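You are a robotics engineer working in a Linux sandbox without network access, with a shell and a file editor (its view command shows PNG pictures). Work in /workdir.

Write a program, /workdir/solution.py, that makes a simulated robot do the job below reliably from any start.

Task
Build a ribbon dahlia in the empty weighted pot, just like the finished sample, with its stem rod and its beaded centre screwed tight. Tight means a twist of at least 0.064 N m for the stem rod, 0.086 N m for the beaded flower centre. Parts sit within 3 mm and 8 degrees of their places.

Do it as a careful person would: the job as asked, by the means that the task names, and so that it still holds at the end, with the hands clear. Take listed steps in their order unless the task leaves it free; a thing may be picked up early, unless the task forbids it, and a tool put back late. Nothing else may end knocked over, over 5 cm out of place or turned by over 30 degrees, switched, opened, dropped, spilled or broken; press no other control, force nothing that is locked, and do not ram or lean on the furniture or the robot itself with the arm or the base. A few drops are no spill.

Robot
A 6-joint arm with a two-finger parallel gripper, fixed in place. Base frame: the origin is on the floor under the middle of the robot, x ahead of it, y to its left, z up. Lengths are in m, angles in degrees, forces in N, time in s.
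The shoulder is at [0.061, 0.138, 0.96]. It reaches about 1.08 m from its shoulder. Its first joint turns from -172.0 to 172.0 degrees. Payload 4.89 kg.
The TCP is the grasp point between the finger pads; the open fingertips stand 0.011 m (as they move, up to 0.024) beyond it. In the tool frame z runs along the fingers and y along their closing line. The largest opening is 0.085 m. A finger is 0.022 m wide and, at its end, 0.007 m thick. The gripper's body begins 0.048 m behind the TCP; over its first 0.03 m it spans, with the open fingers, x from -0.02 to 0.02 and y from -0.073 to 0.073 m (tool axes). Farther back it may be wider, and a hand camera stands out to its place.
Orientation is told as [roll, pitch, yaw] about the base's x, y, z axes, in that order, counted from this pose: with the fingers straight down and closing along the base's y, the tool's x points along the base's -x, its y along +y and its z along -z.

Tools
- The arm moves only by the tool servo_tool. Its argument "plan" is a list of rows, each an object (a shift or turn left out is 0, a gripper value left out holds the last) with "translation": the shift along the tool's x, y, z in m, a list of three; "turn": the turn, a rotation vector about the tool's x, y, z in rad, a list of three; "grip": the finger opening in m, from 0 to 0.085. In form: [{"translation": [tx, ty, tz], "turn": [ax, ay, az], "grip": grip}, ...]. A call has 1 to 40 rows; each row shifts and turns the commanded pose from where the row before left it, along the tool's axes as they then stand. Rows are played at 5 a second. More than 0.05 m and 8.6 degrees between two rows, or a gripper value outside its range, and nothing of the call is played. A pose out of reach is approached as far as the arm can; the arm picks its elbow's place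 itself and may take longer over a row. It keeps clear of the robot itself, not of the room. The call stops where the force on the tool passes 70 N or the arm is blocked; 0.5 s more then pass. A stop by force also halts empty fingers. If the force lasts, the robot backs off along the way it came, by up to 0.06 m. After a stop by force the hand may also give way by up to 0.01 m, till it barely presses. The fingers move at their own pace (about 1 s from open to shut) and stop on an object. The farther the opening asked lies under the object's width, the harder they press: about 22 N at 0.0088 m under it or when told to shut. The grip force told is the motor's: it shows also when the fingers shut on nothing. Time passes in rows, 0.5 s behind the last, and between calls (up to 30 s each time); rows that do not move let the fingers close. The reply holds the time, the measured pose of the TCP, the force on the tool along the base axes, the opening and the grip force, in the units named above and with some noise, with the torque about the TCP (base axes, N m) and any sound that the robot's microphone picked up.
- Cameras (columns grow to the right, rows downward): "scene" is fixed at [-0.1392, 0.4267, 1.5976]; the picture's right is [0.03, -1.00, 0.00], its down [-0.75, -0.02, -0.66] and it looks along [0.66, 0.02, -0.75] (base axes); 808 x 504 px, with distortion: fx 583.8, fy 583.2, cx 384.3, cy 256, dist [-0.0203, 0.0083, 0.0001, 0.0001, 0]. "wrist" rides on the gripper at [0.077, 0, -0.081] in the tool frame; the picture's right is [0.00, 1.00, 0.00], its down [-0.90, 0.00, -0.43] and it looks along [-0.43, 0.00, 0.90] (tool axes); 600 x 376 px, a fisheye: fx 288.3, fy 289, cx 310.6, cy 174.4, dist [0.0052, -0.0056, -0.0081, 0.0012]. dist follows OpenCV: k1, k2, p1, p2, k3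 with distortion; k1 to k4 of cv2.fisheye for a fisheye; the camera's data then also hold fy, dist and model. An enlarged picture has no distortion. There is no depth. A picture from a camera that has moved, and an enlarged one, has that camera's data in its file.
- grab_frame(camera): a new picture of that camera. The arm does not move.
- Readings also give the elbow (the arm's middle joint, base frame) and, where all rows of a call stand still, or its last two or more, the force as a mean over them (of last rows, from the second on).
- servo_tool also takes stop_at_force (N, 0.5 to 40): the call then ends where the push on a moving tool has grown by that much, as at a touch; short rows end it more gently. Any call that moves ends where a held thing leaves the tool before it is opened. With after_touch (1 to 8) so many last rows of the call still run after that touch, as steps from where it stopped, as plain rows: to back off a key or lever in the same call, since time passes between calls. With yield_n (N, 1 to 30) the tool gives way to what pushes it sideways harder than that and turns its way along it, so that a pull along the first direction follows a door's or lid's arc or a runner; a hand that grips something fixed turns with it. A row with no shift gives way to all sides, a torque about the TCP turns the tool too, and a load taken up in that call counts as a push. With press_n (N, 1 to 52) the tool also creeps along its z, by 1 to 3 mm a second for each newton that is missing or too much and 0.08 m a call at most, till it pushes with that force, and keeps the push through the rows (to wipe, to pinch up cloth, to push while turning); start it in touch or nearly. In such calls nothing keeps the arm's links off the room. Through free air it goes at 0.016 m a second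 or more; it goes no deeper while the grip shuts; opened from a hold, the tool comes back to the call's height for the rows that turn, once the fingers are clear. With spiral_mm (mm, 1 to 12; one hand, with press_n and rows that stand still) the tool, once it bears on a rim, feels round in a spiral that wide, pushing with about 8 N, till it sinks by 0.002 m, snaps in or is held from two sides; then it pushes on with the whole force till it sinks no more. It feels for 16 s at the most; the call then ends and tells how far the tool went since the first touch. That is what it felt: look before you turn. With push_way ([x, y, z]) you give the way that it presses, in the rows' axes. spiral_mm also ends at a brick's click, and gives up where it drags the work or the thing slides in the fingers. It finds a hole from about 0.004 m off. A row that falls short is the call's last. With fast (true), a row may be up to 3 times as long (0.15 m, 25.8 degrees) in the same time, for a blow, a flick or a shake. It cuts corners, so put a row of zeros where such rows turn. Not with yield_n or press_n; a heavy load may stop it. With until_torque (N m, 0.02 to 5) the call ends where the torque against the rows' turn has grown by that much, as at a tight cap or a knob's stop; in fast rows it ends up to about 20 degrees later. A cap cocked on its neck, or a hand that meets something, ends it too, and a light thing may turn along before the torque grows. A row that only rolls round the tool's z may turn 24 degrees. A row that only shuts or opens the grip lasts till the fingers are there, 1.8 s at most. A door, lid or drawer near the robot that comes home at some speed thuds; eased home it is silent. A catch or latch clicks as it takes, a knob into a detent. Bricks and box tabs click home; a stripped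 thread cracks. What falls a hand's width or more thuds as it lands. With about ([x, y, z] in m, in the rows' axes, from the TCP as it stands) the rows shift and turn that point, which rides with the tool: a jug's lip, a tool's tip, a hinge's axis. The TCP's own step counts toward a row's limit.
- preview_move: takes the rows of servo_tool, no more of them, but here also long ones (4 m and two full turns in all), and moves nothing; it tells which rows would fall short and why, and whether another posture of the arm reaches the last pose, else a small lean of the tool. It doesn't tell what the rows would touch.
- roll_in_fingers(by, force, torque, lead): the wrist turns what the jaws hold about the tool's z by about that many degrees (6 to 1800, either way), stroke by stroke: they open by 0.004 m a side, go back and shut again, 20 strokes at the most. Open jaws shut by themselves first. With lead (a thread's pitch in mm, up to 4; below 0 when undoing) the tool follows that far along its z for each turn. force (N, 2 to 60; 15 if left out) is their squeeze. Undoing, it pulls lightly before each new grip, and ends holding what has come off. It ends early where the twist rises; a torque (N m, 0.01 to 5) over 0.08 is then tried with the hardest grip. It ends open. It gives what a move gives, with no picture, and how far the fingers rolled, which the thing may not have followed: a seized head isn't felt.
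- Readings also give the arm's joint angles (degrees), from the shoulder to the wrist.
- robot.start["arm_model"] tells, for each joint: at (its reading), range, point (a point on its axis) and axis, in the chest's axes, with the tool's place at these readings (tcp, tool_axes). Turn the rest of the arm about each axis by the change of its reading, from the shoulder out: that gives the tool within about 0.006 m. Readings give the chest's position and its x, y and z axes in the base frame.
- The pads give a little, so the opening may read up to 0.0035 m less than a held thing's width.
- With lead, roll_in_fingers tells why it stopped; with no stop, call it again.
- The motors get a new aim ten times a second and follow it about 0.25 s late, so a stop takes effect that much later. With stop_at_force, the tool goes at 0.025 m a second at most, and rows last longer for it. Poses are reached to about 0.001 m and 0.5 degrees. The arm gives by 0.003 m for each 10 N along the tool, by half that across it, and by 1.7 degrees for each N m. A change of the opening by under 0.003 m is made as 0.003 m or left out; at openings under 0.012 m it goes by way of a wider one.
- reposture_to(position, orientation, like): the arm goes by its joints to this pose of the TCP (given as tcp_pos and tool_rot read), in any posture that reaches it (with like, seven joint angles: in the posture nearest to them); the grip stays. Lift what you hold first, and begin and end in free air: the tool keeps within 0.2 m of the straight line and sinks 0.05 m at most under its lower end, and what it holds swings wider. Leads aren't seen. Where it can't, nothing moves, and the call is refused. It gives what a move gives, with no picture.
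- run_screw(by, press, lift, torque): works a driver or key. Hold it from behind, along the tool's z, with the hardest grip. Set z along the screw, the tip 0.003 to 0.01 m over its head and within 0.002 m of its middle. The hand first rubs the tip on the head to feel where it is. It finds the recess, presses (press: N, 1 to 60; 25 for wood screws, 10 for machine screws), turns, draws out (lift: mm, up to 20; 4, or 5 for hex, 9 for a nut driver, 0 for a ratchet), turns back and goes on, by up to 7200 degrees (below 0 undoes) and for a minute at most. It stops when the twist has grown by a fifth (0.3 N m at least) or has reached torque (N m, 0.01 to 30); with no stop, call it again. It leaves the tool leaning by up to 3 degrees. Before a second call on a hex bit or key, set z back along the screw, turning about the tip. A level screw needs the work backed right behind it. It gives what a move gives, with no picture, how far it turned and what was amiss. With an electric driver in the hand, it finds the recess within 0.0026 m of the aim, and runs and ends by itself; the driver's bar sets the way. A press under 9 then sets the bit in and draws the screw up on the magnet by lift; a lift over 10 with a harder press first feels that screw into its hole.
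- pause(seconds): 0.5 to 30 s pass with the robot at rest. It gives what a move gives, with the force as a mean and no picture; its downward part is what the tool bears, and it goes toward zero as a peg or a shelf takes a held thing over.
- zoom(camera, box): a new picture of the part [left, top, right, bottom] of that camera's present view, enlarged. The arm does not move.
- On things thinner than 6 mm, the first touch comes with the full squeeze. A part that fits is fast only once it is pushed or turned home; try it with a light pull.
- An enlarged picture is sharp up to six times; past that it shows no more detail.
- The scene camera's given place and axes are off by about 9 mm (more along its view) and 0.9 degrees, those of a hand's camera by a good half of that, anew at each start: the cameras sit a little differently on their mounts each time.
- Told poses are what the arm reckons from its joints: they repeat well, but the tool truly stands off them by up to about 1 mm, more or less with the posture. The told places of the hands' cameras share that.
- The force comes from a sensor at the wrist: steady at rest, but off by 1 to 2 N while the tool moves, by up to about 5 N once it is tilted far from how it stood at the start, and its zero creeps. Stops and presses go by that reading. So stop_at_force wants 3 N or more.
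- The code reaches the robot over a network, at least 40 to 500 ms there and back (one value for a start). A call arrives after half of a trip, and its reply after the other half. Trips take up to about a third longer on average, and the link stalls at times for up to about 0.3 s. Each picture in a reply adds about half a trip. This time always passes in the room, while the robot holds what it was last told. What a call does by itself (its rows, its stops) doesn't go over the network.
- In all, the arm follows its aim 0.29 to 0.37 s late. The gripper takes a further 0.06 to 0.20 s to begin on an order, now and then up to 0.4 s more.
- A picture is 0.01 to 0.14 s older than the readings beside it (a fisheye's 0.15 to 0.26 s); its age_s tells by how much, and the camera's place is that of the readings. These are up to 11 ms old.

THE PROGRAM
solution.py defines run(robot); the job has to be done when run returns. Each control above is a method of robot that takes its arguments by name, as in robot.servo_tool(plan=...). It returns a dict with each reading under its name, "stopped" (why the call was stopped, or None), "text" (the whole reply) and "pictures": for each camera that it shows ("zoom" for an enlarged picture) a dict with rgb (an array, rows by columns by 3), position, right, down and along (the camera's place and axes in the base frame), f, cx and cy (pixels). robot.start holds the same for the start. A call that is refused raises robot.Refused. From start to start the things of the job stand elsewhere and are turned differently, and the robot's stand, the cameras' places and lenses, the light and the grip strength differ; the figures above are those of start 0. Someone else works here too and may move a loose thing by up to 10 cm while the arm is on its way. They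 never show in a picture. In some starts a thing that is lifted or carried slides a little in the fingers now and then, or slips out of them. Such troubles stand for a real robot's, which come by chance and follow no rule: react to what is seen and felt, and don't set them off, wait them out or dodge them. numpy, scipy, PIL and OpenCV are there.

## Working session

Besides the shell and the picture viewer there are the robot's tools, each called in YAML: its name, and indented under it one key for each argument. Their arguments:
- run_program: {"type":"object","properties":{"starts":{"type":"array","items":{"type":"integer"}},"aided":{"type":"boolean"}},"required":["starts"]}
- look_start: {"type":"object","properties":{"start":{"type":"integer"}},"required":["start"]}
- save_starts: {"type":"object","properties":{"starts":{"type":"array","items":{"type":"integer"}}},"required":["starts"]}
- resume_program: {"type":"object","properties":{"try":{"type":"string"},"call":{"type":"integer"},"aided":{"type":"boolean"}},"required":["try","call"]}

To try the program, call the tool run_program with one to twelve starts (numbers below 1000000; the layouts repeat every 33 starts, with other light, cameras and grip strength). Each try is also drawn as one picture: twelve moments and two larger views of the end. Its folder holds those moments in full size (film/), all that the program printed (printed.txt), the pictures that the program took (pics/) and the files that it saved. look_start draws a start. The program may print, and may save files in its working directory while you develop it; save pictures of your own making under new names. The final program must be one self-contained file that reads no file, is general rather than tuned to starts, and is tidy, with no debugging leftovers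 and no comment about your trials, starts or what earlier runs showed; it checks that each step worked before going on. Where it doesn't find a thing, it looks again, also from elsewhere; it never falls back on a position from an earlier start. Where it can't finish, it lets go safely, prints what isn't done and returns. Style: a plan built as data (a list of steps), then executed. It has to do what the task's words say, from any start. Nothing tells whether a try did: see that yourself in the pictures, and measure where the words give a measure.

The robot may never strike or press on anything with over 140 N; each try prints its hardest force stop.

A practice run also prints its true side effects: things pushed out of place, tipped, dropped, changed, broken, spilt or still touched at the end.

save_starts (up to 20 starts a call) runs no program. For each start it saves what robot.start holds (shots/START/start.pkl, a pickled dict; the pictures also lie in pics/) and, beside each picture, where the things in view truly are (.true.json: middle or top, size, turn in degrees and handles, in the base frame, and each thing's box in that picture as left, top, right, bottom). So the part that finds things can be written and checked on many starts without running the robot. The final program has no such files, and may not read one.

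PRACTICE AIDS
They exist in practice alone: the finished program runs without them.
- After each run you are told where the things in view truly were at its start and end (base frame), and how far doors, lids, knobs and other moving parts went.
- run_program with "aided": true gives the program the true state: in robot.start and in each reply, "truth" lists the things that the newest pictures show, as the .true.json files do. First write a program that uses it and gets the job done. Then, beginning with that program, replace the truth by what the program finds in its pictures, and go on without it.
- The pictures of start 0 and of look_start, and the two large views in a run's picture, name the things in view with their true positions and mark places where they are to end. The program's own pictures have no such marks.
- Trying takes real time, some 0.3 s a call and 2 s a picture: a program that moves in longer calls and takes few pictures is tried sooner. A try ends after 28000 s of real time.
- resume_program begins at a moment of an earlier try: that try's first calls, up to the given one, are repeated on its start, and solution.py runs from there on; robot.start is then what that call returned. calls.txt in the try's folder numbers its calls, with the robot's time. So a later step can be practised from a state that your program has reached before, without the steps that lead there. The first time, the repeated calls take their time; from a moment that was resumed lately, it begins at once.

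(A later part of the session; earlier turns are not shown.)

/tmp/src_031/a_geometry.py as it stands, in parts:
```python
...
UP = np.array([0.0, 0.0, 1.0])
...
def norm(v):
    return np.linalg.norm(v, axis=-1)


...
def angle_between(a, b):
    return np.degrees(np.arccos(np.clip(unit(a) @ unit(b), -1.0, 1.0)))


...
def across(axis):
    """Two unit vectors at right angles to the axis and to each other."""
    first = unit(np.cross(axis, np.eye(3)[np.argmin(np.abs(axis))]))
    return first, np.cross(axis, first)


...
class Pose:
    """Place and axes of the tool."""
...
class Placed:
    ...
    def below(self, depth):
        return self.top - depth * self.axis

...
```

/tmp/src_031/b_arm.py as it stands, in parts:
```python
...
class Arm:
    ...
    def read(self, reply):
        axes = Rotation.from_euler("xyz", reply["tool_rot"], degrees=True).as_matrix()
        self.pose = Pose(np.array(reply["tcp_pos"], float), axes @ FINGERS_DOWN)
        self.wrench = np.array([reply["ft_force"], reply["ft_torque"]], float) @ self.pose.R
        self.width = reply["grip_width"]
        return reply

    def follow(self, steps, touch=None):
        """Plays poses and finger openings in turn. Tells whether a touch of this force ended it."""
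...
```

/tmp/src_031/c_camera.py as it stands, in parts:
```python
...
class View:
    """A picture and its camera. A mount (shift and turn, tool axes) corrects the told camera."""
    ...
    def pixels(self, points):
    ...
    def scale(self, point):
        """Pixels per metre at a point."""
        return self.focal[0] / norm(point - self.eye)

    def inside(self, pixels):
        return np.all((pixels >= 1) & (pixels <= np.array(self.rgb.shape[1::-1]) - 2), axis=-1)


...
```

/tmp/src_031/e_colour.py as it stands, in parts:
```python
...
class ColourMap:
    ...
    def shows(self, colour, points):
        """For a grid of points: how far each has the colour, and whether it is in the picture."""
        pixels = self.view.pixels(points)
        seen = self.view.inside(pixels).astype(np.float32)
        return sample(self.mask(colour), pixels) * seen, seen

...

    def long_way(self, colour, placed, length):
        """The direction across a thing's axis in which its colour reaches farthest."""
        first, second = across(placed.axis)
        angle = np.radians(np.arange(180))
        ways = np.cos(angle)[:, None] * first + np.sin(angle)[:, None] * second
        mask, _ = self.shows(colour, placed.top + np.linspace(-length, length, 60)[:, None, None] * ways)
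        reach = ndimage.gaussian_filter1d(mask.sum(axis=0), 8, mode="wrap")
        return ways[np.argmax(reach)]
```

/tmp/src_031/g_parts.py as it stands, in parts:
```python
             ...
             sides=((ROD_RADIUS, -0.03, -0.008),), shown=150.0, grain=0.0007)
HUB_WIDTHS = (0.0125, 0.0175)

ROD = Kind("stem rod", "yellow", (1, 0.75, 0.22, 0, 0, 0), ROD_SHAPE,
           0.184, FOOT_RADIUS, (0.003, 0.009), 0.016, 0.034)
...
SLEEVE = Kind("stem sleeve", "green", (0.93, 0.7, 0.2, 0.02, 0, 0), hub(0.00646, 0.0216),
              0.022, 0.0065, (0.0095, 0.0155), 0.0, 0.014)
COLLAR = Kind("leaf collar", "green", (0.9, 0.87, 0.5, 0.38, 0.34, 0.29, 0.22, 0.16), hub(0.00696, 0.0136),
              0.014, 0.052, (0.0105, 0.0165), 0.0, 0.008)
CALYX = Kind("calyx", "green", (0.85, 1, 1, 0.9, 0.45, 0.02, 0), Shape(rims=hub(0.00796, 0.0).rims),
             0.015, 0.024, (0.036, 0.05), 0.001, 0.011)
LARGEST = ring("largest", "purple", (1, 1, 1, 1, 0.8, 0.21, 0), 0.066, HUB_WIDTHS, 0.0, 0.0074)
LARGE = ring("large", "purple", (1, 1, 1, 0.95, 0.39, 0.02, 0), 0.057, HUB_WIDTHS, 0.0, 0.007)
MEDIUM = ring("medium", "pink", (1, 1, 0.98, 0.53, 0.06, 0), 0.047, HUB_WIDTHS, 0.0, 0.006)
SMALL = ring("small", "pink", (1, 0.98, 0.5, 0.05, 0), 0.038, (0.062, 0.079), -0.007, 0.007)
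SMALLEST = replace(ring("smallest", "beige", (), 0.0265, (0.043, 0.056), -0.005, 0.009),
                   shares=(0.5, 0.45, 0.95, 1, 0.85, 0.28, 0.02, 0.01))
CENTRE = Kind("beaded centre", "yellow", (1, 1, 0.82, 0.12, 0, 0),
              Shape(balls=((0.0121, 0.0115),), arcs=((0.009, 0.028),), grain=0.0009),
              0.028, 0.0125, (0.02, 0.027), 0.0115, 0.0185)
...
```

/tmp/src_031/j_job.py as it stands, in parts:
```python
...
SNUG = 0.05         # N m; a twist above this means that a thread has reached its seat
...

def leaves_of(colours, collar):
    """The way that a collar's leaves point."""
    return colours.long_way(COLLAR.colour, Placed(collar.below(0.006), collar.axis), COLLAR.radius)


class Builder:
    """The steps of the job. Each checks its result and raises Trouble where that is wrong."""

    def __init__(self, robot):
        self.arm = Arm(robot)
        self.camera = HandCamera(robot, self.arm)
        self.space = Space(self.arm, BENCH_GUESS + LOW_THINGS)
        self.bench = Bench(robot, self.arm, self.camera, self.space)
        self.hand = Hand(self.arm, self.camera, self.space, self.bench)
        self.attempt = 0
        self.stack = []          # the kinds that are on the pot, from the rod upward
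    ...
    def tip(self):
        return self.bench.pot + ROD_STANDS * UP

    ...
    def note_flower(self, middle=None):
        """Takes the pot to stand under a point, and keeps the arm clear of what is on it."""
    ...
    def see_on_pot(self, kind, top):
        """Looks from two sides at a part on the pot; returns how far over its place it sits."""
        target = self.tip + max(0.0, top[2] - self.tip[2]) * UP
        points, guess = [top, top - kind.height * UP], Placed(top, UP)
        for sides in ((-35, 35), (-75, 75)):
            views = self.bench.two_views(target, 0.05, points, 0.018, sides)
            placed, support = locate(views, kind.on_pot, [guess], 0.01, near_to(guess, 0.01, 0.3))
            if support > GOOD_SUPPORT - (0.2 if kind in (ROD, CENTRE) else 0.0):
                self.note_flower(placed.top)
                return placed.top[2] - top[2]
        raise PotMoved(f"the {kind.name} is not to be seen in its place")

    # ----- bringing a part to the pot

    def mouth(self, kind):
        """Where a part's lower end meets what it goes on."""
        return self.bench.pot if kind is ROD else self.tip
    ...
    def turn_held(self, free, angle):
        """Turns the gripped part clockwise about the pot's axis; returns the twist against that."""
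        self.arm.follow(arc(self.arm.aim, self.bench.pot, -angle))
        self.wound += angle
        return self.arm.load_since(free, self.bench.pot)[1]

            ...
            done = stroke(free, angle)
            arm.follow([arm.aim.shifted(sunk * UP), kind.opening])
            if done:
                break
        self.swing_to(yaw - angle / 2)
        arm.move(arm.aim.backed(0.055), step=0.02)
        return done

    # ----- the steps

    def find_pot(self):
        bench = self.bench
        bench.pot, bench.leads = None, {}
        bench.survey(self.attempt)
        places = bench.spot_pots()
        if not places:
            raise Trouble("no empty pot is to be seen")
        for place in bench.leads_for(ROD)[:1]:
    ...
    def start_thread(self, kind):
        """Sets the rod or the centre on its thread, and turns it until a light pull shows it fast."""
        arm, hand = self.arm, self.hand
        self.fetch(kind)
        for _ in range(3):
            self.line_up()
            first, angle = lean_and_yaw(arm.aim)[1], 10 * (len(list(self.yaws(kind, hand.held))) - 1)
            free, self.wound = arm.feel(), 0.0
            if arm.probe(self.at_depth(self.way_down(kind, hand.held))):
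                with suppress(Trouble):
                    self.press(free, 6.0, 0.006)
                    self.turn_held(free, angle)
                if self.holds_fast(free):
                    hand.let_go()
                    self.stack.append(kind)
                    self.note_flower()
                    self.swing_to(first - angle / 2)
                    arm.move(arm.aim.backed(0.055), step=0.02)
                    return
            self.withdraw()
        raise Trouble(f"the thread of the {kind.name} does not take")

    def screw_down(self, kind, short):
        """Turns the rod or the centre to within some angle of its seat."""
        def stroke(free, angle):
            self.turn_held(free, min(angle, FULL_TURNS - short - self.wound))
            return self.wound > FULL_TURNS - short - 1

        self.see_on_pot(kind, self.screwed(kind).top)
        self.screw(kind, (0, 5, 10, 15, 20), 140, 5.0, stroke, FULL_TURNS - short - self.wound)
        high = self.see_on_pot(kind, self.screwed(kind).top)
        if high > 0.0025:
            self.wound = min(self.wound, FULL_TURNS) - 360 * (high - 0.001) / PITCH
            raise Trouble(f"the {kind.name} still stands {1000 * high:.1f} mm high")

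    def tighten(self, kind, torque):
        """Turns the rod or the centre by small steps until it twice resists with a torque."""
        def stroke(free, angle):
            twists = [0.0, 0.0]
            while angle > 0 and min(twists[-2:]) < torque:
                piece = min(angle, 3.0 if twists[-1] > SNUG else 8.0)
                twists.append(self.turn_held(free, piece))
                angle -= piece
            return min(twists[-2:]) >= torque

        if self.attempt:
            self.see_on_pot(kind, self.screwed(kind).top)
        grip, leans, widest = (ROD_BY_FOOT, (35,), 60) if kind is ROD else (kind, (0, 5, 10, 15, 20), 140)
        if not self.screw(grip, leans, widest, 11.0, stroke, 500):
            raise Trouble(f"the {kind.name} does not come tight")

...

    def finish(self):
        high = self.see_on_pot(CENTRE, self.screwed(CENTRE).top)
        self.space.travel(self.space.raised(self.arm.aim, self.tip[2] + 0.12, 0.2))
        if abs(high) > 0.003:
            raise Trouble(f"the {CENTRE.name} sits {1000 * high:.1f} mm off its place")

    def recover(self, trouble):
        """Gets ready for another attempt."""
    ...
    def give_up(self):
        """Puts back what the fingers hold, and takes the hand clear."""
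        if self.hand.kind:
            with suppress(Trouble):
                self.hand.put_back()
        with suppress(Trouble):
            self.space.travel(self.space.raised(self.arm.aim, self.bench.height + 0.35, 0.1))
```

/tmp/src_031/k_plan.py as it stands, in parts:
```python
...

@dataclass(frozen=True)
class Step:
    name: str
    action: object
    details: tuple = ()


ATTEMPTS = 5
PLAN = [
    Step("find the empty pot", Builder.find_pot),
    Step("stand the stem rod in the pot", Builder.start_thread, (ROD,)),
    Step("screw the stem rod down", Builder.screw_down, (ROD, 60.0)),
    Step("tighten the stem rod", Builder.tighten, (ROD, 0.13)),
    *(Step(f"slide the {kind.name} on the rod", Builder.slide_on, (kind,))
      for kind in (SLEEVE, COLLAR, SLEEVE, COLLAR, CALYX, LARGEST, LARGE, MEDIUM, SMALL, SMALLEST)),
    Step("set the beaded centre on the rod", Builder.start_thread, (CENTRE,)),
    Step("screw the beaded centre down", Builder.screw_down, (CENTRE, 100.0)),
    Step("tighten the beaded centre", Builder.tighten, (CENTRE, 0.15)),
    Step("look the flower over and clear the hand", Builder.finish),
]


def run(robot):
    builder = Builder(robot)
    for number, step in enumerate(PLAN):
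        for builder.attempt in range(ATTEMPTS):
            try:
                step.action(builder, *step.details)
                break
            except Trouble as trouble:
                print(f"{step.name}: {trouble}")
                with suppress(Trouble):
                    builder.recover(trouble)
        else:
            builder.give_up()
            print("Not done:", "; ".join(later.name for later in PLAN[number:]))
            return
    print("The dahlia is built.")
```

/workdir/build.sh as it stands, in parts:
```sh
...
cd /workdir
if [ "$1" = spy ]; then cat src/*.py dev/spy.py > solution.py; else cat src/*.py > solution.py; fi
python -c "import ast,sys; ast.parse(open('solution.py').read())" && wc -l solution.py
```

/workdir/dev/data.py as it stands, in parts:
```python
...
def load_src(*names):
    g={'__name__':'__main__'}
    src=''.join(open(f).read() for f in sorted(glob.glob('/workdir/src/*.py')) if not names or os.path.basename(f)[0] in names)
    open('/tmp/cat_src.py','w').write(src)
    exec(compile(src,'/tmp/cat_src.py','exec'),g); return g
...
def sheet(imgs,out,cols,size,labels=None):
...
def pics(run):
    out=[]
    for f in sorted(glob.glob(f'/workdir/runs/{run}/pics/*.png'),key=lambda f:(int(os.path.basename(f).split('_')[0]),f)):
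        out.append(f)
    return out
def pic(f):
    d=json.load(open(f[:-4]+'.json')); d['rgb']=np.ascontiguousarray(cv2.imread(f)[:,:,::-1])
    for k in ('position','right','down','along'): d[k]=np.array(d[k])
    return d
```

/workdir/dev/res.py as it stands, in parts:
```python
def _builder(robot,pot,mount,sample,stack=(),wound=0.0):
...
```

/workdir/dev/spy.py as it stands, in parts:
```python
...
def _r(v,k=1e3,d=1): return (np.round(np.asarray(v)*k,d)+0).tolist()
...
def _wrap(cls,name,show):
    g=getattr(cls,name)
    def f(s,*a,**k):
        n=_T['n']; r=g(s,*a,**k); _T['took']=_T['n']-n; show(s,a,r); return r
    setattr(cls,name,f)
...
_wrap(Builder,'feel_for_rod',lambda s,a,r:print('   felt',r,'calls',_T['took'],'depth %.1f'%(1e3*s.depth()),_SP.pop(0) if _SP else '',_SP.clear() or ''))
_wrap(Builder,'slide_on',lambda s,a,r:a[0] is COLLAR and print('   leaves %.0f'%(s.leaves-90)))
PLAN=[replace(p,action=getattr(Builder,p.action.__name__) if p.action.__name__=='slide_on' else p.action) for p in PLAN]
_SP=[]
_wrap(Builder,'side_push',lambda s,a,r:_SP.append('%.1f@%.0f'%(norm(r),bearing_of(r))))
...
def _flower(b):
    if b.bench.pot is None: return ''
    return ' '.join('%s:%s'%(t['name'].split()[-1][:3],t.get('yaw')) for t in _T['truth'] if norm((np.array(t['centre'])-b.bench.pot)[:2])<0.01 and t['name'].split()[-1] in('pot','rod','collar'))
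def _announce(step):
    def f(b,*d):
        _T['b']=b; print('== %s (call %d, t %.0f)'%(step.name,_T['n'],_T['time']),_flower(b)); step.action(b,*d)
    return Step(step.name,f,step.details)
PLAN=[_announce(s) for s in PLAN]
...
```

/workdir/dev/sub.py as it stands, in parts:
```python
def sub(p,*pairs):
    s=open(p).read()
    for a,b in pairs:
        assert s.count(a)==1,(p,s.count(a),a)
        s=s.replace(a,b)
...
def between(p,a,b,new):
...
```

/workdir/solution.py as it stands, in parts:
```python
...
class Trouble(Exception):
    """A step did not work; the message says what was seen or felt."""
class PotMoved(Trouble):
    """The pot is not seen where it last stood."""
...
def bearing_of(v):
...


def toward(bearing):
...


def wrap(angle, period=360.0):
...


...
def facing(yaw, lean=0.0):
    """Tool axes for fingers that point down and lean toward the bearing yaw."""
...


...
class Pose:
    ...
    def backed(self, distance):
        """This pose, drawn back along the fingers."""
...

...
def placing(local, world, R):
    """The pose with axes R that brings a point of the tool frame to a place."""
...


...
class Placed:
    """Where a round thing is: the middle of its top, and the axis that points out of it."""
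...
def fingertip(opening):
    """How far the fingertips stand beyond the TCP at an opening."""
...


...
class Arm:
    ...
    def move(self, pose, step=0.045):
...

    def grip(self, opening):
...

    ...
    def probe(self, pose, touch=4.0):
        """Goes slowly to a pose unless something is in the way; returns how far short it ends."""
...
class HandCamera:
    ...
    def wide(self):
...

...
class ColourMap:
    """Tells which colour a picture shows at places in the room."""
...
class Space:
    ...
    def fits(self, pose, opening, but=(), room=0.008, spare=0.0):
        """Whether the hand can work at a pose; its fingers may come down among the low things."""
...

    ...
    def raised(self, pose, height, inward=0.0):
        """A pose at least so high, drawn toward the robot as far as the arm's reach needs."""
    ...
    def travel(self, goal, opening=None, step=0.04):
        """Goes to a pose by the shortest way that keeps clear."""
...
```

```bash
cd /workdir/dev && cat > t_cross.py <<'E'
from data import *
globals().update(load_src())
import re
ims=[]
for run in ('031_start432','031_start441','031_start433'):
    log=open(f'../runs/{run}/log.txt').read()
    m=re.search(r"mount (\[.*?\]) (\[.*?\]) pot .*'sample': (\[.*?\])",log); S=np.array(eval(m.group(3))+[0.0])
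    best=[]
    for f in pics(run):
        v=View(pic(f)); c=S+0.87*UP; px=v.pixels(c)
        if v.inside(px+40) and v.inside(px-40):
            el=90-angle_between(v.eye-c,UP)
            if el<50: best.append((v.scale(c)*(1 if el<40 else 0.6),el,f))
    best.sort(reverse=True)
    for s,el,f in best[:3]:
        v=View(pic(f)); c=S+0.87*UP; px=v.pixels(c); h=0.09*v.scale(c); k=400/(2*h)
        M=np.array([[k,0,200-k*px[0]],[0,k,200-k*px[1]]]); ims.append(cv2.warpAffine(v.rgb,M,(400,400),flags=cv2.INTER_CUBIC)); print(f,round(s),round(el))
sheet(ims,'../view/a.png',3,400)
E
python t_cross.py
```

```text
/workdir/runs/031_start432/pics/008_zoom.png 475 44
/workdir/runs/031_start432/pics/295_wrist.png 467 42
/workdir/runs/031_start432/pics/405_wrist.png 467 42
/workdir/runs/031_start441/pics/580_wrist.png 1219 22
/workdir/runs/031_start441/pics/254_wrist.png 983 17
/workdir/runs/031_start441/pics/000_wrist.png 512 32
/workdir/runs/031_start433/pics/015_zoom.png 712 39
/workdir/runs/031_start433/pics/296_wrist.png 472 42
/workdir/runs/031_start433/pics/389_wrist.png 470 42
```

View /workdir/view/a.png

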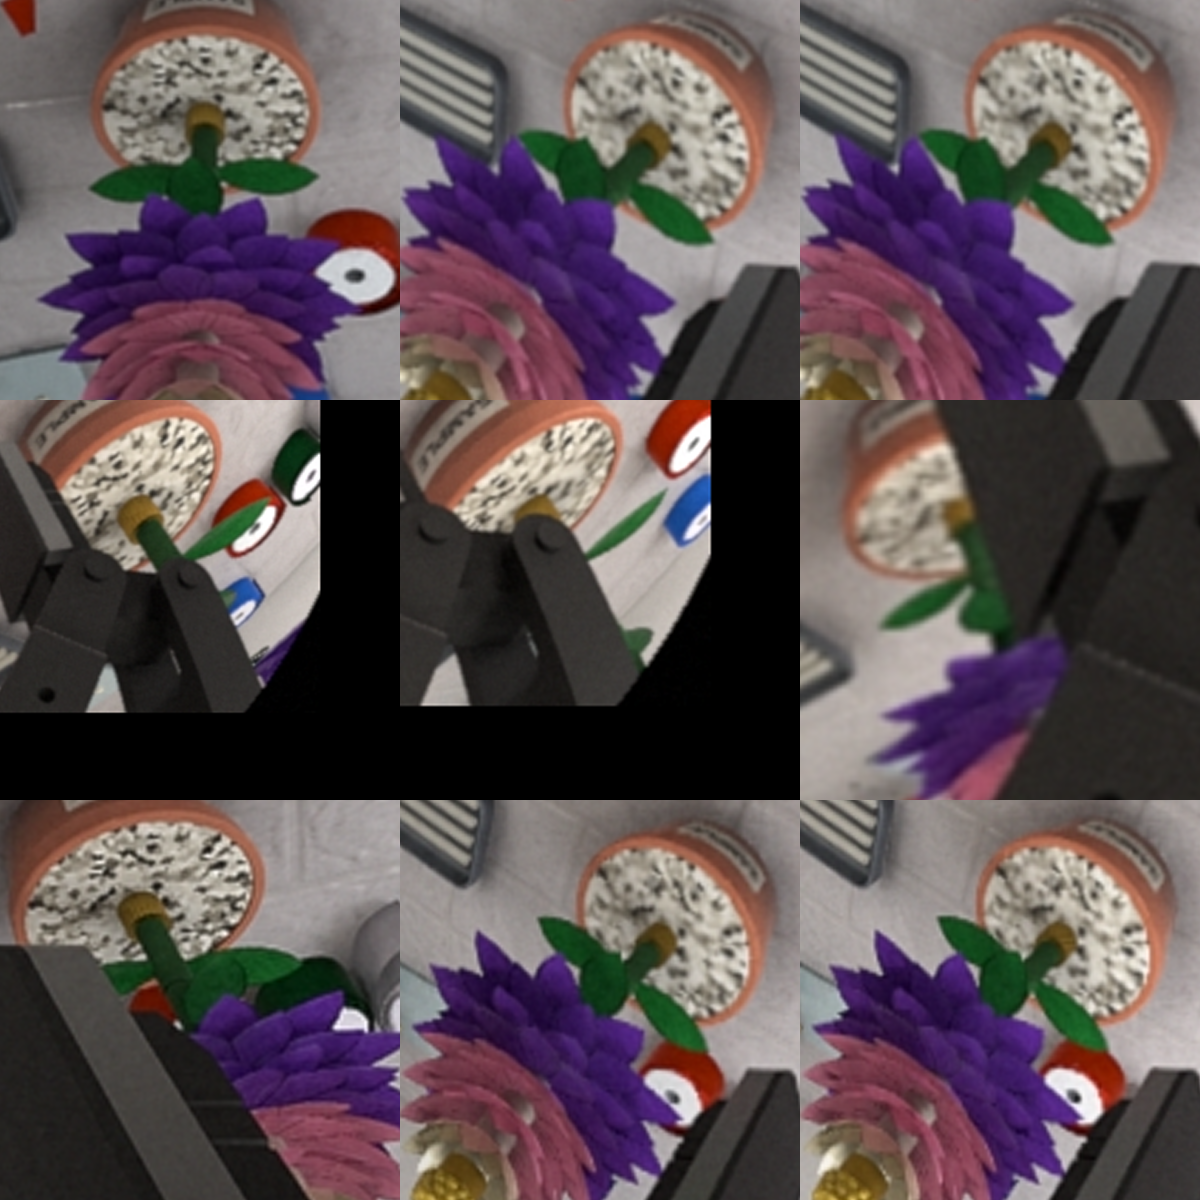

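```bash
cd /workdir && cat dev/sub.py; grep "== slide" runs/031_start441/log.txt; grep "== slide the calyx" runs/031_start440/log.txt;  sed -n '/== slide the leaf collar/,/== slide the largest/p' runs/031_start441/log.txt | cut -c1-200 | tail -32; python - <<'E'
import sys; sys.path.insert(0,'dev')
from data import *
fs=[f for f in pics('031_start441') if 330<int(os.path.basename(f).split('_')[0])<395]
print([os.path.basename(f) for f in fs])
E
```

```text
def sub(p,*pairs):
    s=open(p).read()
    for a,b in pairs:
        assert s.count(a)==1,(p,s.count(a),a)
        s=s.replace(a,b)
    open(p,'w').write(s)
def between(p,a,b,new):
    s=open(p).read(); i=s.index(a); j=s.index(b,i) if b else len(s)
    open(p,'w').write(s[:i]+new+s[j:])
== slide the stem sleeve on the rod (call 199, t 389) pot:-62.0 rod:107.0
== slide the stem sleeve on the rod (call 217, t 418) pot:-62.0 rod:107.0
== slide the leaf collar on the rod (call 248, t 470) pot:-62.0 rod:107.0
== slide the stem sleeve on the rod (call 285, t 525) pot:-62.0 col:-48.0 rod:107.0
== slide the leaf collar on the rod (call 333, t 590) pot:-61.0 col:-48.0 rod:107.0
== slide the calyx on the rod (call 385, t 661) pot:-61.0 col:-48.0 col:20.0 rod:107.0
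== slide the largest petal ring on the rod (call 426, t 718) pot:-62.0 col:-49.0 col:19.0 rod:107.0
== slide the large petal ring on the rod (call 481, t 793) pot:-62.0 col:-49.0 col:19.0 rod:107.0
== slide the medium petal ring on the rod (call 530, t 862) pot:-62.0 col:-49.0 col:19.0 rod:107.0
== slide the small petal ring on the rod (call 562, t 910) pot:-62.0 col:-49.0 col:19.0 rod:107.0
== slide the smallest petal ring on the rod (call 594, t 956) pot:-62.0 col:-49.0 col:19.0 rod:107.0
== slide the calyx on the rod (call 350, t 569) pot:-60.0 col:-35.0 col:70.0 rod:128.0
   felt True calls 10 depth 9.5  
   eased d11 1.9@59 0.4@-23
   eased d74 1.6@51 0.4@23
    40 see_on_pot  c333 su 0.87 top [593.8, 595.8, 883.8] tilt 0.0 off [-0.6, 0.5, -0.9] | stem sleeve d[0.2, -0.8] z[0.862, 0.884] tilt 0
== slide the leaf collar on the rod (call 333, t 590) pot:-61.0 col:-48.0 rod:107.0
    42 inspect     c339 su 0.86 top [805.2, 312.9, 792.6] tilt 0.1 off [4.0, -0.7, -0.2] | leaf collar d[-0.2, -0.9] z[0.778, 0.792] tilt 0
   grasp leaf collar turned -70 lean 0
    44 take        c342 su 0.85 top [805.3, 312.5, 792.1] tilt 0.3 off [0.1, -0.5, -0.5] | leaf collar d[-0.3, -0.5] z[0.778, 0.792] tilt 0
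   lifted width 0.014 held [0.5, 0.0, 16.1] [0.0, 0.0, -1.0]
    45 sight_mouth c347 su 0.75 top [594.6, 594.7, 988.8] tilt 0.1 off [0.8, -1.1, 0.0] | stem rod d[-0.6, 0.3] z[0.804, 0.988] tilt 0
    46 check_hold  c349 su 0.69 top [595.4, 595.9, 1018.0] tilt 0.1 off [0.6, 2.0, -0.9] | leaf collar d[-0.4, -0.9] z[1.004, 1.019] tilt 0
   hold moved 2.2 leaf collar width 0.0135 held [-1.1, 1.3, 17.0] [0.0, 0.0, -1.0]
    [356] touch [0.5939, 0.5935, 1.0179]
   felt True calls 9 depth 9.4  
   eased d10 0.8@152 1.3@76 0.4@-120
   eased d72 0.7@-160 1.8@-11
    47 see_on_pot  c384 su 0.80 top [593.7, 595.6, 899.2] tilt 0.0 off [-0.9, 0.9, 0.4] | stem rod d[0.3, -0.6] z[0.804, 0.988] tilt 0
   leaves -161
== slide the calyx on the rod (call 385, t 661) pot:-61.0 col:-48.0 col:20.0 rod:107.0
    49 inspect     c391 su 0.84 top [420.5, 626.4, 794.1] tilt 6.1 off [-0.5, 0.4, 0.3] | calyx d[-0.5, -1.4] z[0.778, 0.793] tilt 0
   grasp calyx turned 0 lean 0
    51 take        c394 su 0.82 top [420.5, 626.6, 793.6] tilt 6.0 off [0.0, 0.2, -0.5] | calyx d[-0.5, -1.6] z[0.778, 0.793] tilt 0
   lifted width 0.0452 held [0.1, 0.0, 11.4] [0.0, 0.0, -1.0]
    52 sight_mouth c399 su 0.64 top [593.6, 595.7, 988.8] tilt 0.0 off [-0.1, 0.1, 0.0] | stem rod d[0.4, -0.7] z[0.804, 0.988] tilt 0
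    53 check_hold  c401 su 0.75 top [592.7, 596.0, 1016.9] tilt 6.2 off [-0.5, 0.9, -1.5] | calyx d[0.3, -1.0] z[0.999, 1.02] tilt 6
   hold moved 2.5 calyx width 0.0452 held [0.0, 1.0, 12.9] [0.1, -0.01, -0.99]
    [405] touch [0.5952, 0.5955, 1.014]
   felt True calls 8 depth 9.4  
   eased d9 0.4@104
   eased d69 2.1@-147 0.3@63
    54 see_on_pot  c426 su 0.89 top [593.8, 595.9, 913.3] tilt 0.1 off [0.2, 0.2, -0.5] | calyx d[0.2, -0.9] z[0.898, 0.913] tilt 0
== slide the largest petal ring on the rod (call 426, t 718) pot:-62.0 col:-49.0 col:19.0 rod:107.0
['334_zoom.png', '340_zoom.png', '342_zoom.png', '372_zoom.png', '374_zoom.png', '376_wrist.png', '378_zoom.png', '380_zoom.png', '384_zoom.png', '389_zoom.png', '391_zoom.png']
```

```bash
cd /workdir && rm -rf dev/src_032 && cp -r src dev/src_032 && python - <<'E'
import sys; sys.path.insert(0,'dev')
from sub import *
sub('src/g_parts.py',
 ("HUB_WIDTHS = (0.0125, 0.0175)\n","HUB_WIDTHS = (0.0125, 0.0175)\nLEAF_OUT, LEAF_WIDTH, LEAF_ROOM = 0.032, 0.024, 0.06\n"))
sub('src/j_job.py',
 ("""        self.stack.append(kind)
        self.note_flower()
        if kind is COLLAR:
            colours = ColourMap(self.camera.wide(), self.bench.cast)
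            self.leaves = bearing_of(leaves_of(colours, Placed(self.seat, UP))) + 90
""","""        self.stack.append(kind)
        self.note_flower()
        if kind is COLLAR and self.stack.count(COLLAR) == 1:
            self.leaves = self.see_leaves() + 90

    def cross_leaves(self):
        \"\"\"Narrows the fingers round a leaf of the upper collar, which turns it across the lower one.\"\"\"
        arm, depth = self.arm, 0.07
        poses = [placing([0, 0, fingertip(LEAF_WIDTH)], self.seat - LEAF_OUT * toward(yaw) - 0.011 * UP,
                         facing(yaw, lean)) for lean in (15, 20, 25) for yaw in (self.leaves, self.leaves + 180)]
        above = self.space.best([pose.backed(depth) for pose in poses
                                 if self.space.fits(pose, LEAF_ROOM, ("flower",), 0.012)], LEAF_ROOM)
        self.space.travel(above, LEAF_ROOM)
        if abs(wrap(self.see_leaves() - self.leaves, 180)) > 3:
            if arm.probe(above.backed(-depth)) < 0.004:
                arm.grip(LEAF_WIDTH)
                arm.grip(LEAF_ROOM)
            arm.move(above, step=0.02)
            off = abs(wrap(self.see_leaves() - self.leaves, 180))
            if off > 6:
                raise Trouble(f"the leaves are {off:.0f} degrees off a right angle")
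"""),
 ("""        raise PotMoved(f"the {kind.name} is not to be seen in its place")
""","""        raise PotMoved(f"the {kind.name} is not to be seen in its place")

    def see_leaves(self):
        \"\"\"The bearing of the leaves of a collar that is the highest part on the rod.\"\"\"
        return bearing_of(leaves_of(ColourMap(self.camera.wide(), self.bench.cast), Placed(self.seat, UP)))
"""))
sub('dev/spy.py',("_wrap(Builder,'slide_on',lambda s,a,r:a[0] is COLLAR and print('   leaves %.0f'%(s.leaves-90)))","_wrap(Builder,'see_leaves',lambda s,a,r:print('   leaves %.0f wanted %.0f'%(r%180,s.leaves%180),_flower(s)))"))
E
./build.sh spy && cat dev/res.py >> solution.py && cat >> solution.py <<'E'

def _run(robot):
    b=_builder(robot,[593.7,595.6,812.8],([-1.1,-0.5,-1.1],[0.21,0.86,0.21]),np.array([0.838,0.632,0]),
               [ROD,SLEEVE,COLLAR,SLEEVE,COLLAR],2200)
    _wrap(Arm,'grip',lambda s,a,r:print('   grip',a,s.width,_r(s.wrench[0],1)))
    for want in (222,245,200,222,270,222):
        b.leaves=want
        try: b.cross_leaves()
        except Trouble as t: print(t)
    b.space.travel(b.space.raised(b.arm.aim, b.tip[2] + 0.12, 0.2))
E
```

```text
1821 solution.py
```

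resume_program:
  try: "031_start441"
  call: 385
  aided: true

```text
start 441: the program ran to its end; ended at 735 s after 45 calls; force stops 0; side effects: none; picture: runs/036_start441/film.png
truly, at the start (base frame, m): weighted pot middle [0.594, 0.592, 0.786], turned -54.0 degrees; stem sleeve middle [0.651, 0.445, 0.789], turned -51.0 degrees; leaf collar middle [0.73, 0.329, 0.785], turned -51.0 degrees; stem sleeve middle [0.682, 0.406, 0.789], turned -51.0 degrees; leaf collar middle [0.805, 0.312, 0.785], turned -51.0 degrees; calyx middle [0.42, 0.625, 0.785], turned 157.0 degrees; largest petal ring middle [0.352, 0.876, 0.785], turned -133.0 degrees; large petal ring middle [0.51, 0.703, 0.787], turned 44.0 degrees; medium petal ring middle [0.741, 0.484, 0.789], turned -51.0 degrees; small petal ring middle [0.824, 0.398, 0.79], turned -51.0 degrees; smallest petal ring middle [0.369, 0.696, 0.789], turned -45.0 degrees; stem rod middle [0.897, 0.322, 0.862], turned -51.0 degrees; beaded flower centre middle [0.8, 0.244, 0.792], turned -51.0 degrees; stem parts board middle [0.772, 0.382, 0.769], turned -51.0 degrees
truly, at the end (base frame, m): weighted pot middle [0.594, 0.595, 0.786], turned -61.0 degrees; leaf collar middle [0.594, 0.595, 0.855], turned -48.0 degrees; stem sleeve middle [0.594, 0.595, 0.837], turned -6.0 degrees; leaf collar middle [0.594, 0.595, 0.891], turned 40.0 degrees; calyx middle [0.42, 0.625, 0.785], turned 157.0 degrees; largest petal ring middle [0.352, 0.876, 0.785], turned -133.0 degrees; large petal ring middle [0.51, 0.703, 0.787], turned 44.0 degrees; medium petal ring middle [0.741, 0.484, 0.789], turned -51.0 degrees; small petal ring middle [0.823, 0.398, 0.79], turned -51.0 degrees;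 smallest petal ring middle [0.369, 0.696, 0.789], turned -45.0 degrees; stem rod middle [0.594, 0.595, 0.896], turned 107.0 degrees; beaded flower centre middle [0.8, 0.244, 0.792], turned -51.0 degrees
c9 the leaves are 12 degrees off a right angle
c16 the leaves are 13 degrees off a right angle
c23 the leaves are 36 degrees off a right angle
c30 the leaves are 13 degrees off a right angle
c37 the leaves are 47 degrees off a right angle
c44 the leaves are 10 degrees off a right angle
```

```bash
cd /workdir && cp dev/solution_032.py solution.py; cat $(ls -d runs/* | tail -1)/log.txt
```

```text
   leaves 17 wanted 42 pot:-61.0 col:-48.0 col:20.0 rod:107.0
   grip (0.024,) 0.0245 [-0.2, 0.6, -0.7]
   grip (0.06,) 0.0605 [0.2, 0.4, -0.5]
   leaves 30 wanted 42 pot:-61.0 col:-48.0 col:40.0 rod:107.0
the leaves are 12 degrees off a right angle
   leaves 39 wanted 65 pot:-61.0 col:-48.0 col:40.0 rod:107.0
   grip (0.024,) 0.0245 [0.0, 0.1, -0.6]
   grip (0.06,) 0.0605 [0.0, 0.2, -0.8]
   leaves 78 wanted 65 pot:-61.0 col:-48.0 col:64.0 rod:107.0
the leaves are 13 degrees off a right angle
   leaves 62 wanted 20 pot:-61.0 col:-48.0 col:64.0 rod:107.0
   grip (0.024,) 0.0248 [4.6, -2.4, -8.3]
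   grip (0.06,) 0.0605 [0.7, 1.2, -0.3]
   leaves 56 wanted 20 pot:-62.0 col:-53.0 col:58.0 rod:107.0
the leaves are 36 degrees off a right angle
   leaves 62 wanted 42 pot:-62.0 col:-53.0 col:58.0 rod:107.0
   grip (0.024,) 0.0245 [0.1, 0.5, -1.0]
   grip (0.06,) 0.0605 [0.5, 0.4, -1.0]
   leaves 29 wanted 42 pot:-62.0 col:-53.0 col:40.0 rod:107.0
the leaves are 13 degrees off a right angle
   leaves 41 wanted 90 pot:-62.0 col:-53.0 col:40.0 rod:107.0
   grip (0.024,) 0.0248 [3.9, 3.7, -8.0]
   grip (0.06,) 0.0605 [0.2, -0.1, -0.3]
   leaves 43 wanted 90 pot:-61.0 col:-48.0 col:43.0 rod:107.0
the leaves are 47 degrees off a right angle
   leaves 54 wanted 42 pot:-61.0 col:-48.0 col:43.0 rod:107.0
   grip (0.024,) 0.0245 [0.2, 0.8, -0.6]
   grip (0.06,) 0.0605 [0.1, 0.3, -0.3]
   leaves 52 wanted 42 pot:-61.0 col:-48.0 col:40.0 rod:107.0
the leaves are 10 degrees off a right angle
```

```bash
cd /workdir/dev && ls ../runs/036_start441/pics | tr '\n' ' '; python - <<'E'
from data import *
fs=[f for f in pics('036_start441') if 'wrist' in f][-12:]
sheet([pic(f)['rgb'][60:376,130:490] for f in fs[:6]],'../view/a.png',3,400)
E
```

```text
429_wrist.json 429_wrist.png 430_wrist.json 430_wrist.png 431_wrist.json 431_wrist.png 433_wrist.json 433_wrist.png 439_wrist.json 439_wrist.png 441_wrist.json 441_wrist.png 446_wrist.json 446_wrist.png 448_wrist.json 448_wrist.png 453_wrist.json 453_wrist.png 455_wrist.json 455_wrist.png 460_wrist.json 460_wrist.png 463_wrist.json 463_wrist.png 468_wrist.json 468_wrist.png 470_wrist.json 470_wrist.png 475_wrist.json 475_wrist.png 
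```

View /workdir/view/a.png

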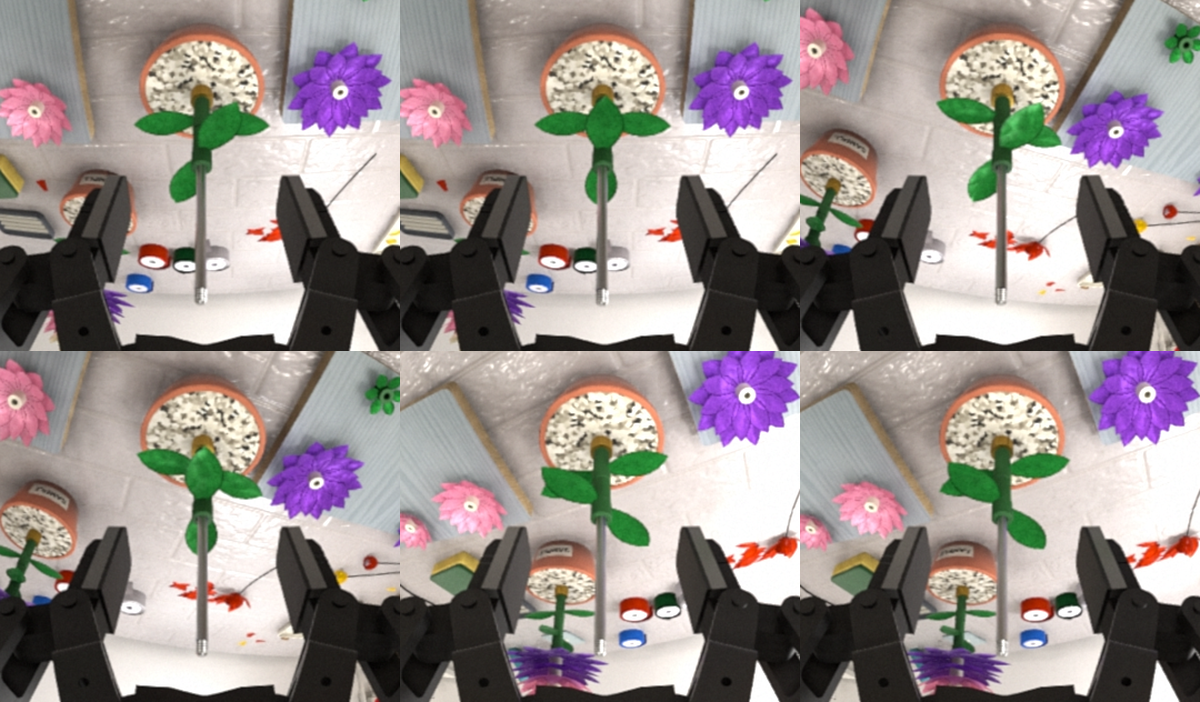

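```bash
cd /workdir/dev && cat > t_leaf.py <<'E'
from data import *
globals().update(load_src())
fs=[f for f in pics('036_start441') if 'wrist' in f][-12:]
truth=[20,40,40,64,64,58,58,40,40,43,43,40]
C=np.array([[0,1,0],[-0.90,0,-0.43],[-0.43,0,0.90]]).T; C=C/norm(C.T)
mount=np.array([-1.1e-3,-0.5e-3,-1.1e-3,*np.radians([0.21,0.86,0.21])])
def leaf(cm,top,rise,lowest,hw):
    s,w=np.meshgrid(np.linspace(0.1,0.95,12),np.linspace(-1,1,7)); s,w=s.ravel(),w.ravel()
    out=0.008+0.044*s; aside=hw*np.sin(np.pi*s)**0.7*w; z=lowest+rise*s
    a=np.radians(np.arange(360))[:,None]
    P=top+np.stack([out*np.cos(a)-aside*np.sin(a),out*np.sin(a)+aside*np.cos(a),z+0*a],-1)
    m=cm.shows('green',P)[0].mean(1); m=m[:180]+m[180:]
    return int(np.argmax(ndimage.gaussian_filter1d(m,3,mode='wrap')))
for f,t in zip(fs,truth):
    p=pic(f); v=View(p); R=v.axes@C.T; v=View(p,Pose(v.eye,R),mount); cm=ColourMap(v); top=np.array([0.5937,0.5956,0.8988])
    angle=np.radians(np.arange(180)); ways=np.stack([np.cos(angle),np.sin(angle),0*angle],1)
    m=cm.shows('green',top-0.006*UP+np.linspace(-0.052,0.052,60)[:,None,None]*ways)[0].sum(0)
    print(t,[int(np.argmax(ndimage.gaussian_filter1d(m,s,mode='wrap')))-t for s in (8,12,15,18,22)],[leaf(cm,top,r,l,hw)-t for r,l,hw in ((0,-0.006,0.011),(0.01,-0.01,0.011),(0.01,-0.01,0.013),(0.01,-0.01,0.009))])
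E
python t_leaf.py
```

```text
20 [-3, -3, -2, -1, 1] [0, 2, 2, -2]
40 [-10, -5, -2, -1, 0] [0, 0, 0, 0]
40 [-1, -2, -2, -1, 0] [0, 2, 4, 1]
64 [14, 7, 3, 1, 0] [0, 0, 0, 0]
64 [-2, -3, -3, -4, -6] [-1, -5, -5, -3]
58 [-2, -2, -2, -3, -4] [-1, -4, -5, -3]
58 [4, 4, 4, 3, 2] [0, 0, 0, 1]
40 [-11, -3, 0, 1, 1] [1, 0, 1, 1]
40 [1, 0, 0, 0, 1] [1, 5, 5, 5]
43 [0, -1, -2, -2, -1] [0, 4, 3, 4]
43 [11, 8, 5, 2, 1] [0, 0, 0, 0]
40 [12, 8, 4, 3, 2] [1, 1, 0, 1]
```

```bash
cd /workdir && python - <<'E'
import sys; sys.path.insert(0,'dev')
from sub import *
between('src/e_colour.py','\n    def long_way(self',None,'\n')
between('src/j_job.py','def leaves_of(colours','\n\nclass Builder','''def leaves_of(colours, collar):
    """The way that a collar's leaves point: where their outline holds the most green."""
    along, side = (grid.reshape(-1, 1, 1) for grid in np.meshgrid(np.linspace(-0.95, 0.95, 24), np.linspace(-1, 1, 7)))
    out, aside = 0.008 * np.sign(along) + 0.044 * along, 0.011 * side * np.abs(np.sin(np.pi * along)) ** 0.7
    first, second = across(collar.axis)
    angle = np.radians(np.arange(180))[:, None]
    ways = np.cos(angle) * first + np.sin(angle) * second
    green, _ = colours.shows(COLLAR.colour, collar.below(0.006) + out * ways + aside * np.cross(collar.axis, ways))
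    return ways[np.argmax(ndimage.gaussian_filter1d(green.sum(axis=0), 3, mode="wrap"))]
''')
between('src/j_job.py','    def cross_leaves(self):','    def finish(self):','''    def cross_leaves(self):
        """Turns the upper collar until its leaves cross the lower ones."""
        if self.attempt:
            self.see_on_pot(COLLAR, self.seat)
        for _ in range(5):
            off = wrap(self.see_leaves() - self.leaves, 180)
            if abs(off) <= 4:
                return
            self.nudge_leaf(self.leaves + off - np.clip(off, -20, 20))
        raise Trouble("the upper leaves do not come to cross the lower ones")

''')
sub('src/j_job.py',("    # ----- the steps\n",'''    def nudge_leaf(self, bearing):
        """Narrows the fingers round a leaf of the highest collar, which turns it to their bearing."""
        arm, depth = self.arm, 0.07
        poses = [placing([0, 0, fingertip(LEAF_WIDTH)], self.seat - LEAF_OUT * toward(yaw) - 0.011 * UP,
                         facing(yaw, lean)) for lean in (15, 20, 25) for yaw in (bearing, bearing + 180)]
        above = self.space.best([pose.backed(depth) for pose in poses
                                 if self.space.fits(pose, LEAF_ROOM, ("flower",), 0.012)], LEAF_ROOM)
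        self.space.travel(above, LEAF_ROOM)
        if arm.probe(above.backed(-depth)) < 0.001:
            arm.follow([LEAF_WIDTH, LEAF_ROOM])
        arm.move(above, step=0.02)

    # ----- the steps
'''),
("""        def stroke(free, angle):
            twists = [0.0, 0.0]
            while angle > 0 and min(twists[-2:]) < torque:
                piece = min(angle, 3.0 if twists[-1] > SNUG else 8.0)
                twists.append(self.turn_held(free, piece))
                angle -= piece
            return min(twists[-2:]) >= torque
""","""        def stroke(free, angle):
            twists = [0.0] * 8
            while angle > 0:
                piece = min(angle, 3.0 if twists[-1] > SNUG else 8.0)
                twists.append(self.turn_held(free, piece))
                angle -= piece
                if min(twists[-2:]) >= torque or np.mean(twists[-8:]) >= 0.85 * torque:
                    return True
            return False
"""),
('"""Turns the rod or the centre by small steps until it twice resists with a torque."""','"""Turns the rod or the centre by small steps until it resists with a torque, or steadily with nearly that."""'))
between('src/k_plan.py','@dataclass',None,'''@dataclass(frozen=True)
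class Step:
    name: str
    action: object
    details: tuple = ()
    vital: bool = True  # whether the later steps depend on it


def sliding(*kinds):
    return [Step(f"slide the {kind.name} on the rod", Builder.slide_on, (kind,)) for kind in kinds]


ATTEMPTS = 5
PLAN = [
    Step("find the empty pot", Builder.find_pot),
    Step("stand the stem rod in the pot", Builder.start_thread, (ROD,)),
    Step("screw the stem rod down", Builder.screw_down, (ROD, 60.0)),
    Step("tighten the stem rod", Builder.tighten, (ROD, 0.13)),
    *sliding(SLEEVE, COLLAR, SLEEVE, COLLAR),
    Step("cross the leaves", Builder.cross_leaves, vital=False),
    *sliding(CALYX, LARGEST, LARGE, MEDIUM, SMALL, SMALLEST),
    Step("set the beaded centre on the rod", Builder.start_thread, (CENTRE,)),
    Step("screw the beaded centre down", Builder.screw_down, (CENTRE, 100.0)),
    Step("tighten the beaded centre", Builder.tighten, (CENTRE, 0.15)),
    Step("look the flower over and clear the hand", Builder.finish),
]


def carried_out(builder, step):
    """Tries a step a few times; tells whether it worked."""
    for builder.attempt in range(ATTEMPTS):
        try:
            step.action(builder, *step.details)
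            return True
        except Trouble as trouble:
            print(f"{step.name}: {trouble}")
            with suppress(Trouble):
                builder.recover(trouble)
    return False


def run(robot):
    builder, undone = Builder(robot), []
    for number, step in enumerate(PLAN):
        if not carried_out(builder, step):
            undone += PLAN[number:] if step.vital else [step]
            if step.vital:
                builder.give_up()
                break
    print("Not done: " + "; ".join(step.name for step in undone) if undone else "The dahlia is built.")
''')
sub('dev/spy.py',("return Step(step.name,f,step.details)","return replace(step,action=f)"),
 ("PLAN=[replace(p,action=getattr(Builder,p.action.__name__) if p.action.__name__=='slide_on' else p.action) for p in PLAN]\n",""))
E
tail -5 src/e_colour.py; grep -B3 -A6 '^!!' runs/03[01]_*/log.txt runs/02[1-4]_*/log.txt | grep -E '!!|lifted|grasp|: ' | cut -c1-260 | head -50
```

```text
            misfit += (found / np.maximum(visible, 0.5) - share) ** 2 + 0.03 * (1 - visible)
        misfit = np.sqrt(np.maximum(misfit, 0)) / norm(shares)
        best = (misfit == ndimage.minimum_filter(misfit, 15)) & (misfit < 0.55)
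        return [(float(misfit[cell]), grid[cell]) for cell in zip(*np.nonzero(best))]

runs/030_start250/log.txt-   grasp stem sleeve turned -30 lean 0
runs/030_start250/log.txt:!! [314 t702] stopped in row 5: the held thing left the tool; the commanded pose is now the measured one [] [0.6142, 0.4032, 0.8595] [0.2, -0.6, -0.3] 0.0
runs/030_start250/log.txt-slide the stem sleeve on the rod: the arm did not get there (stopped in row 5: the held thing left the tool; the commanded pose is now the measured one)
runs/030_start250/log.txt-   grasp stem sleeve turned 50 lean 0
runs/030_start250/log.txt-   lifted width 0.0128 held [0.1, 0.0, 10.4] [0.0, 0.0, -1.0]
runs/031_start435/log.txt-   grasp stem rod turned 0 lean 10
runs/031_start435/log.txt:!! [46 t95] stopped in row 6: the held thing left the tool; the commanded pose is now the measured one [] [0.8964, 0.3515, 1.0039] [0.2, 0.0, -0.7] 0.0
runs/031_start435/log.txt-stand the stem rod in the pot: the arm did not get there (stopped in row 6: the held thing left the tool; the commanded pose is now the measured one)
runs/031_start435/log.txt-   grasp stem rod turned 50 lean 10
runs/031_start435/log.txt-   lifted width 0.0059 held [-2.8, 0.0, -7.3] [-0.17, 0.0, -0.98]
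runs/031_start440/log.txt-   grasp large petal ring turned 0 lean 0
runs/031_start440/log.txt-   lifted width 0.0157 held [0.3, 0.0, 17.2] [0.0, 0.0, -1.0]
runs/031_start440/log.txt:!! [465 t716] stopped in row 5: the held thing left the tool; the commanded pose is now the measured one [] [0.5113, 0.6502, 1.0267] [-0.2, -0.3, 0.9] 0.0
runs/031_start440/log.txt-slide the large petal ring on the rod: the arm did not get there (stopped in row 5: the held thing left the tool; the commanded pose is now the measured one)
runs/031_start440/log.txt-   grasp large petal ring turned -30 lean 0
runs/031_start440/log.txt-   lifted width 0.016 held [0.0, 0.0, 17.1] [0.0, 0.0, -1.0]
runs/031_start441/log.txt-   grasp stem sleeve turned 0 lean 25
runs/031_start441/log.txt-   lifted width 0.0127 held [-0.4, 0.0, 14.5] [-0.42, 0.0, -0.91]
runs/031_start441/log.txt:!! [215 t416] stopped in row 4: the held thing left the tool; the commanded pose is now the measured one [] [0.6434, 0.488, 0.9666] [-0.9, 0.5, 0.4] 0.0
runs/031_start441/log.txt-slide the stem sleeve on the rod: the arm did not get there (stopped in row 4: the held thing left the tool; the commanded pose is now the measured one)
runs/031_start441/log.txt-   grasp stem sleeve turned -20 lean 25
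runs/031_start441/log.txt-   lifted width 0.0127 held [-0.3, 0.0, 13.6] [-0.42, 0.0, -0.91]
runs/021_start100/log.txt:!! [470 t797] stopped in row 1: the held thing left the tool; the commanded pose is now the measured one [] [0.7114, 0.5849, 1.0183] [-0.2, 0.0, 0.8] 0.0
runs/021_start100/log.txt-slide the large petal ring on the rod: the arm stopped (stopped in row 1: the held thing left the tool; the commanded pose is now the measured one)
runs/021_start100/log.txt-slide the large petal ring on the rod: the arm cannot get there
runs/021_start100/log.txt-slide the large petal ring on the rod: the arm cannot get there
runs/024_start203/log.txt:!! [308 t556]  ['heard: thud'] [0.6631, 0.6601, 0.9405] [-0.1, 0.0, 0.2] 0.022
runs/024_start203/log.txt-   grasp leaf collar turned -20 lean -20
runs/024_start203/log.txt-   lifted width 0.014 held [0.7, 0.0, 19.5] [0.34, 0.0, -0.94]
runs/024_start217/log.txt-   grasp largest petal ring turned 0 lean 0
runs/024_start217/log.txt:!! [431 t815] stopped in row 1: the force on the tool passed its limit at 70 N (the readings are from after the stop); the c [] [0.1762, 0.8261, 0.8062] [-0.5, 0.3, -0.3] 0.016
runs/024_start217/log.txt-slide the largest petal ring on the rod: the arm did not get there (stopped in row 1: the force on the tool passed its limit at 70 N (the readings are from after the stop); the commanded pose is now the measured one)
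runs/024_start217/log.txt-   grasp largest petal ring turned 50 lean 0
runs/024_start217/log.txt-   lifted width 0.0156 held [0.0, 0.0, 16.2] [0.0, 0.0, -1.0]
```

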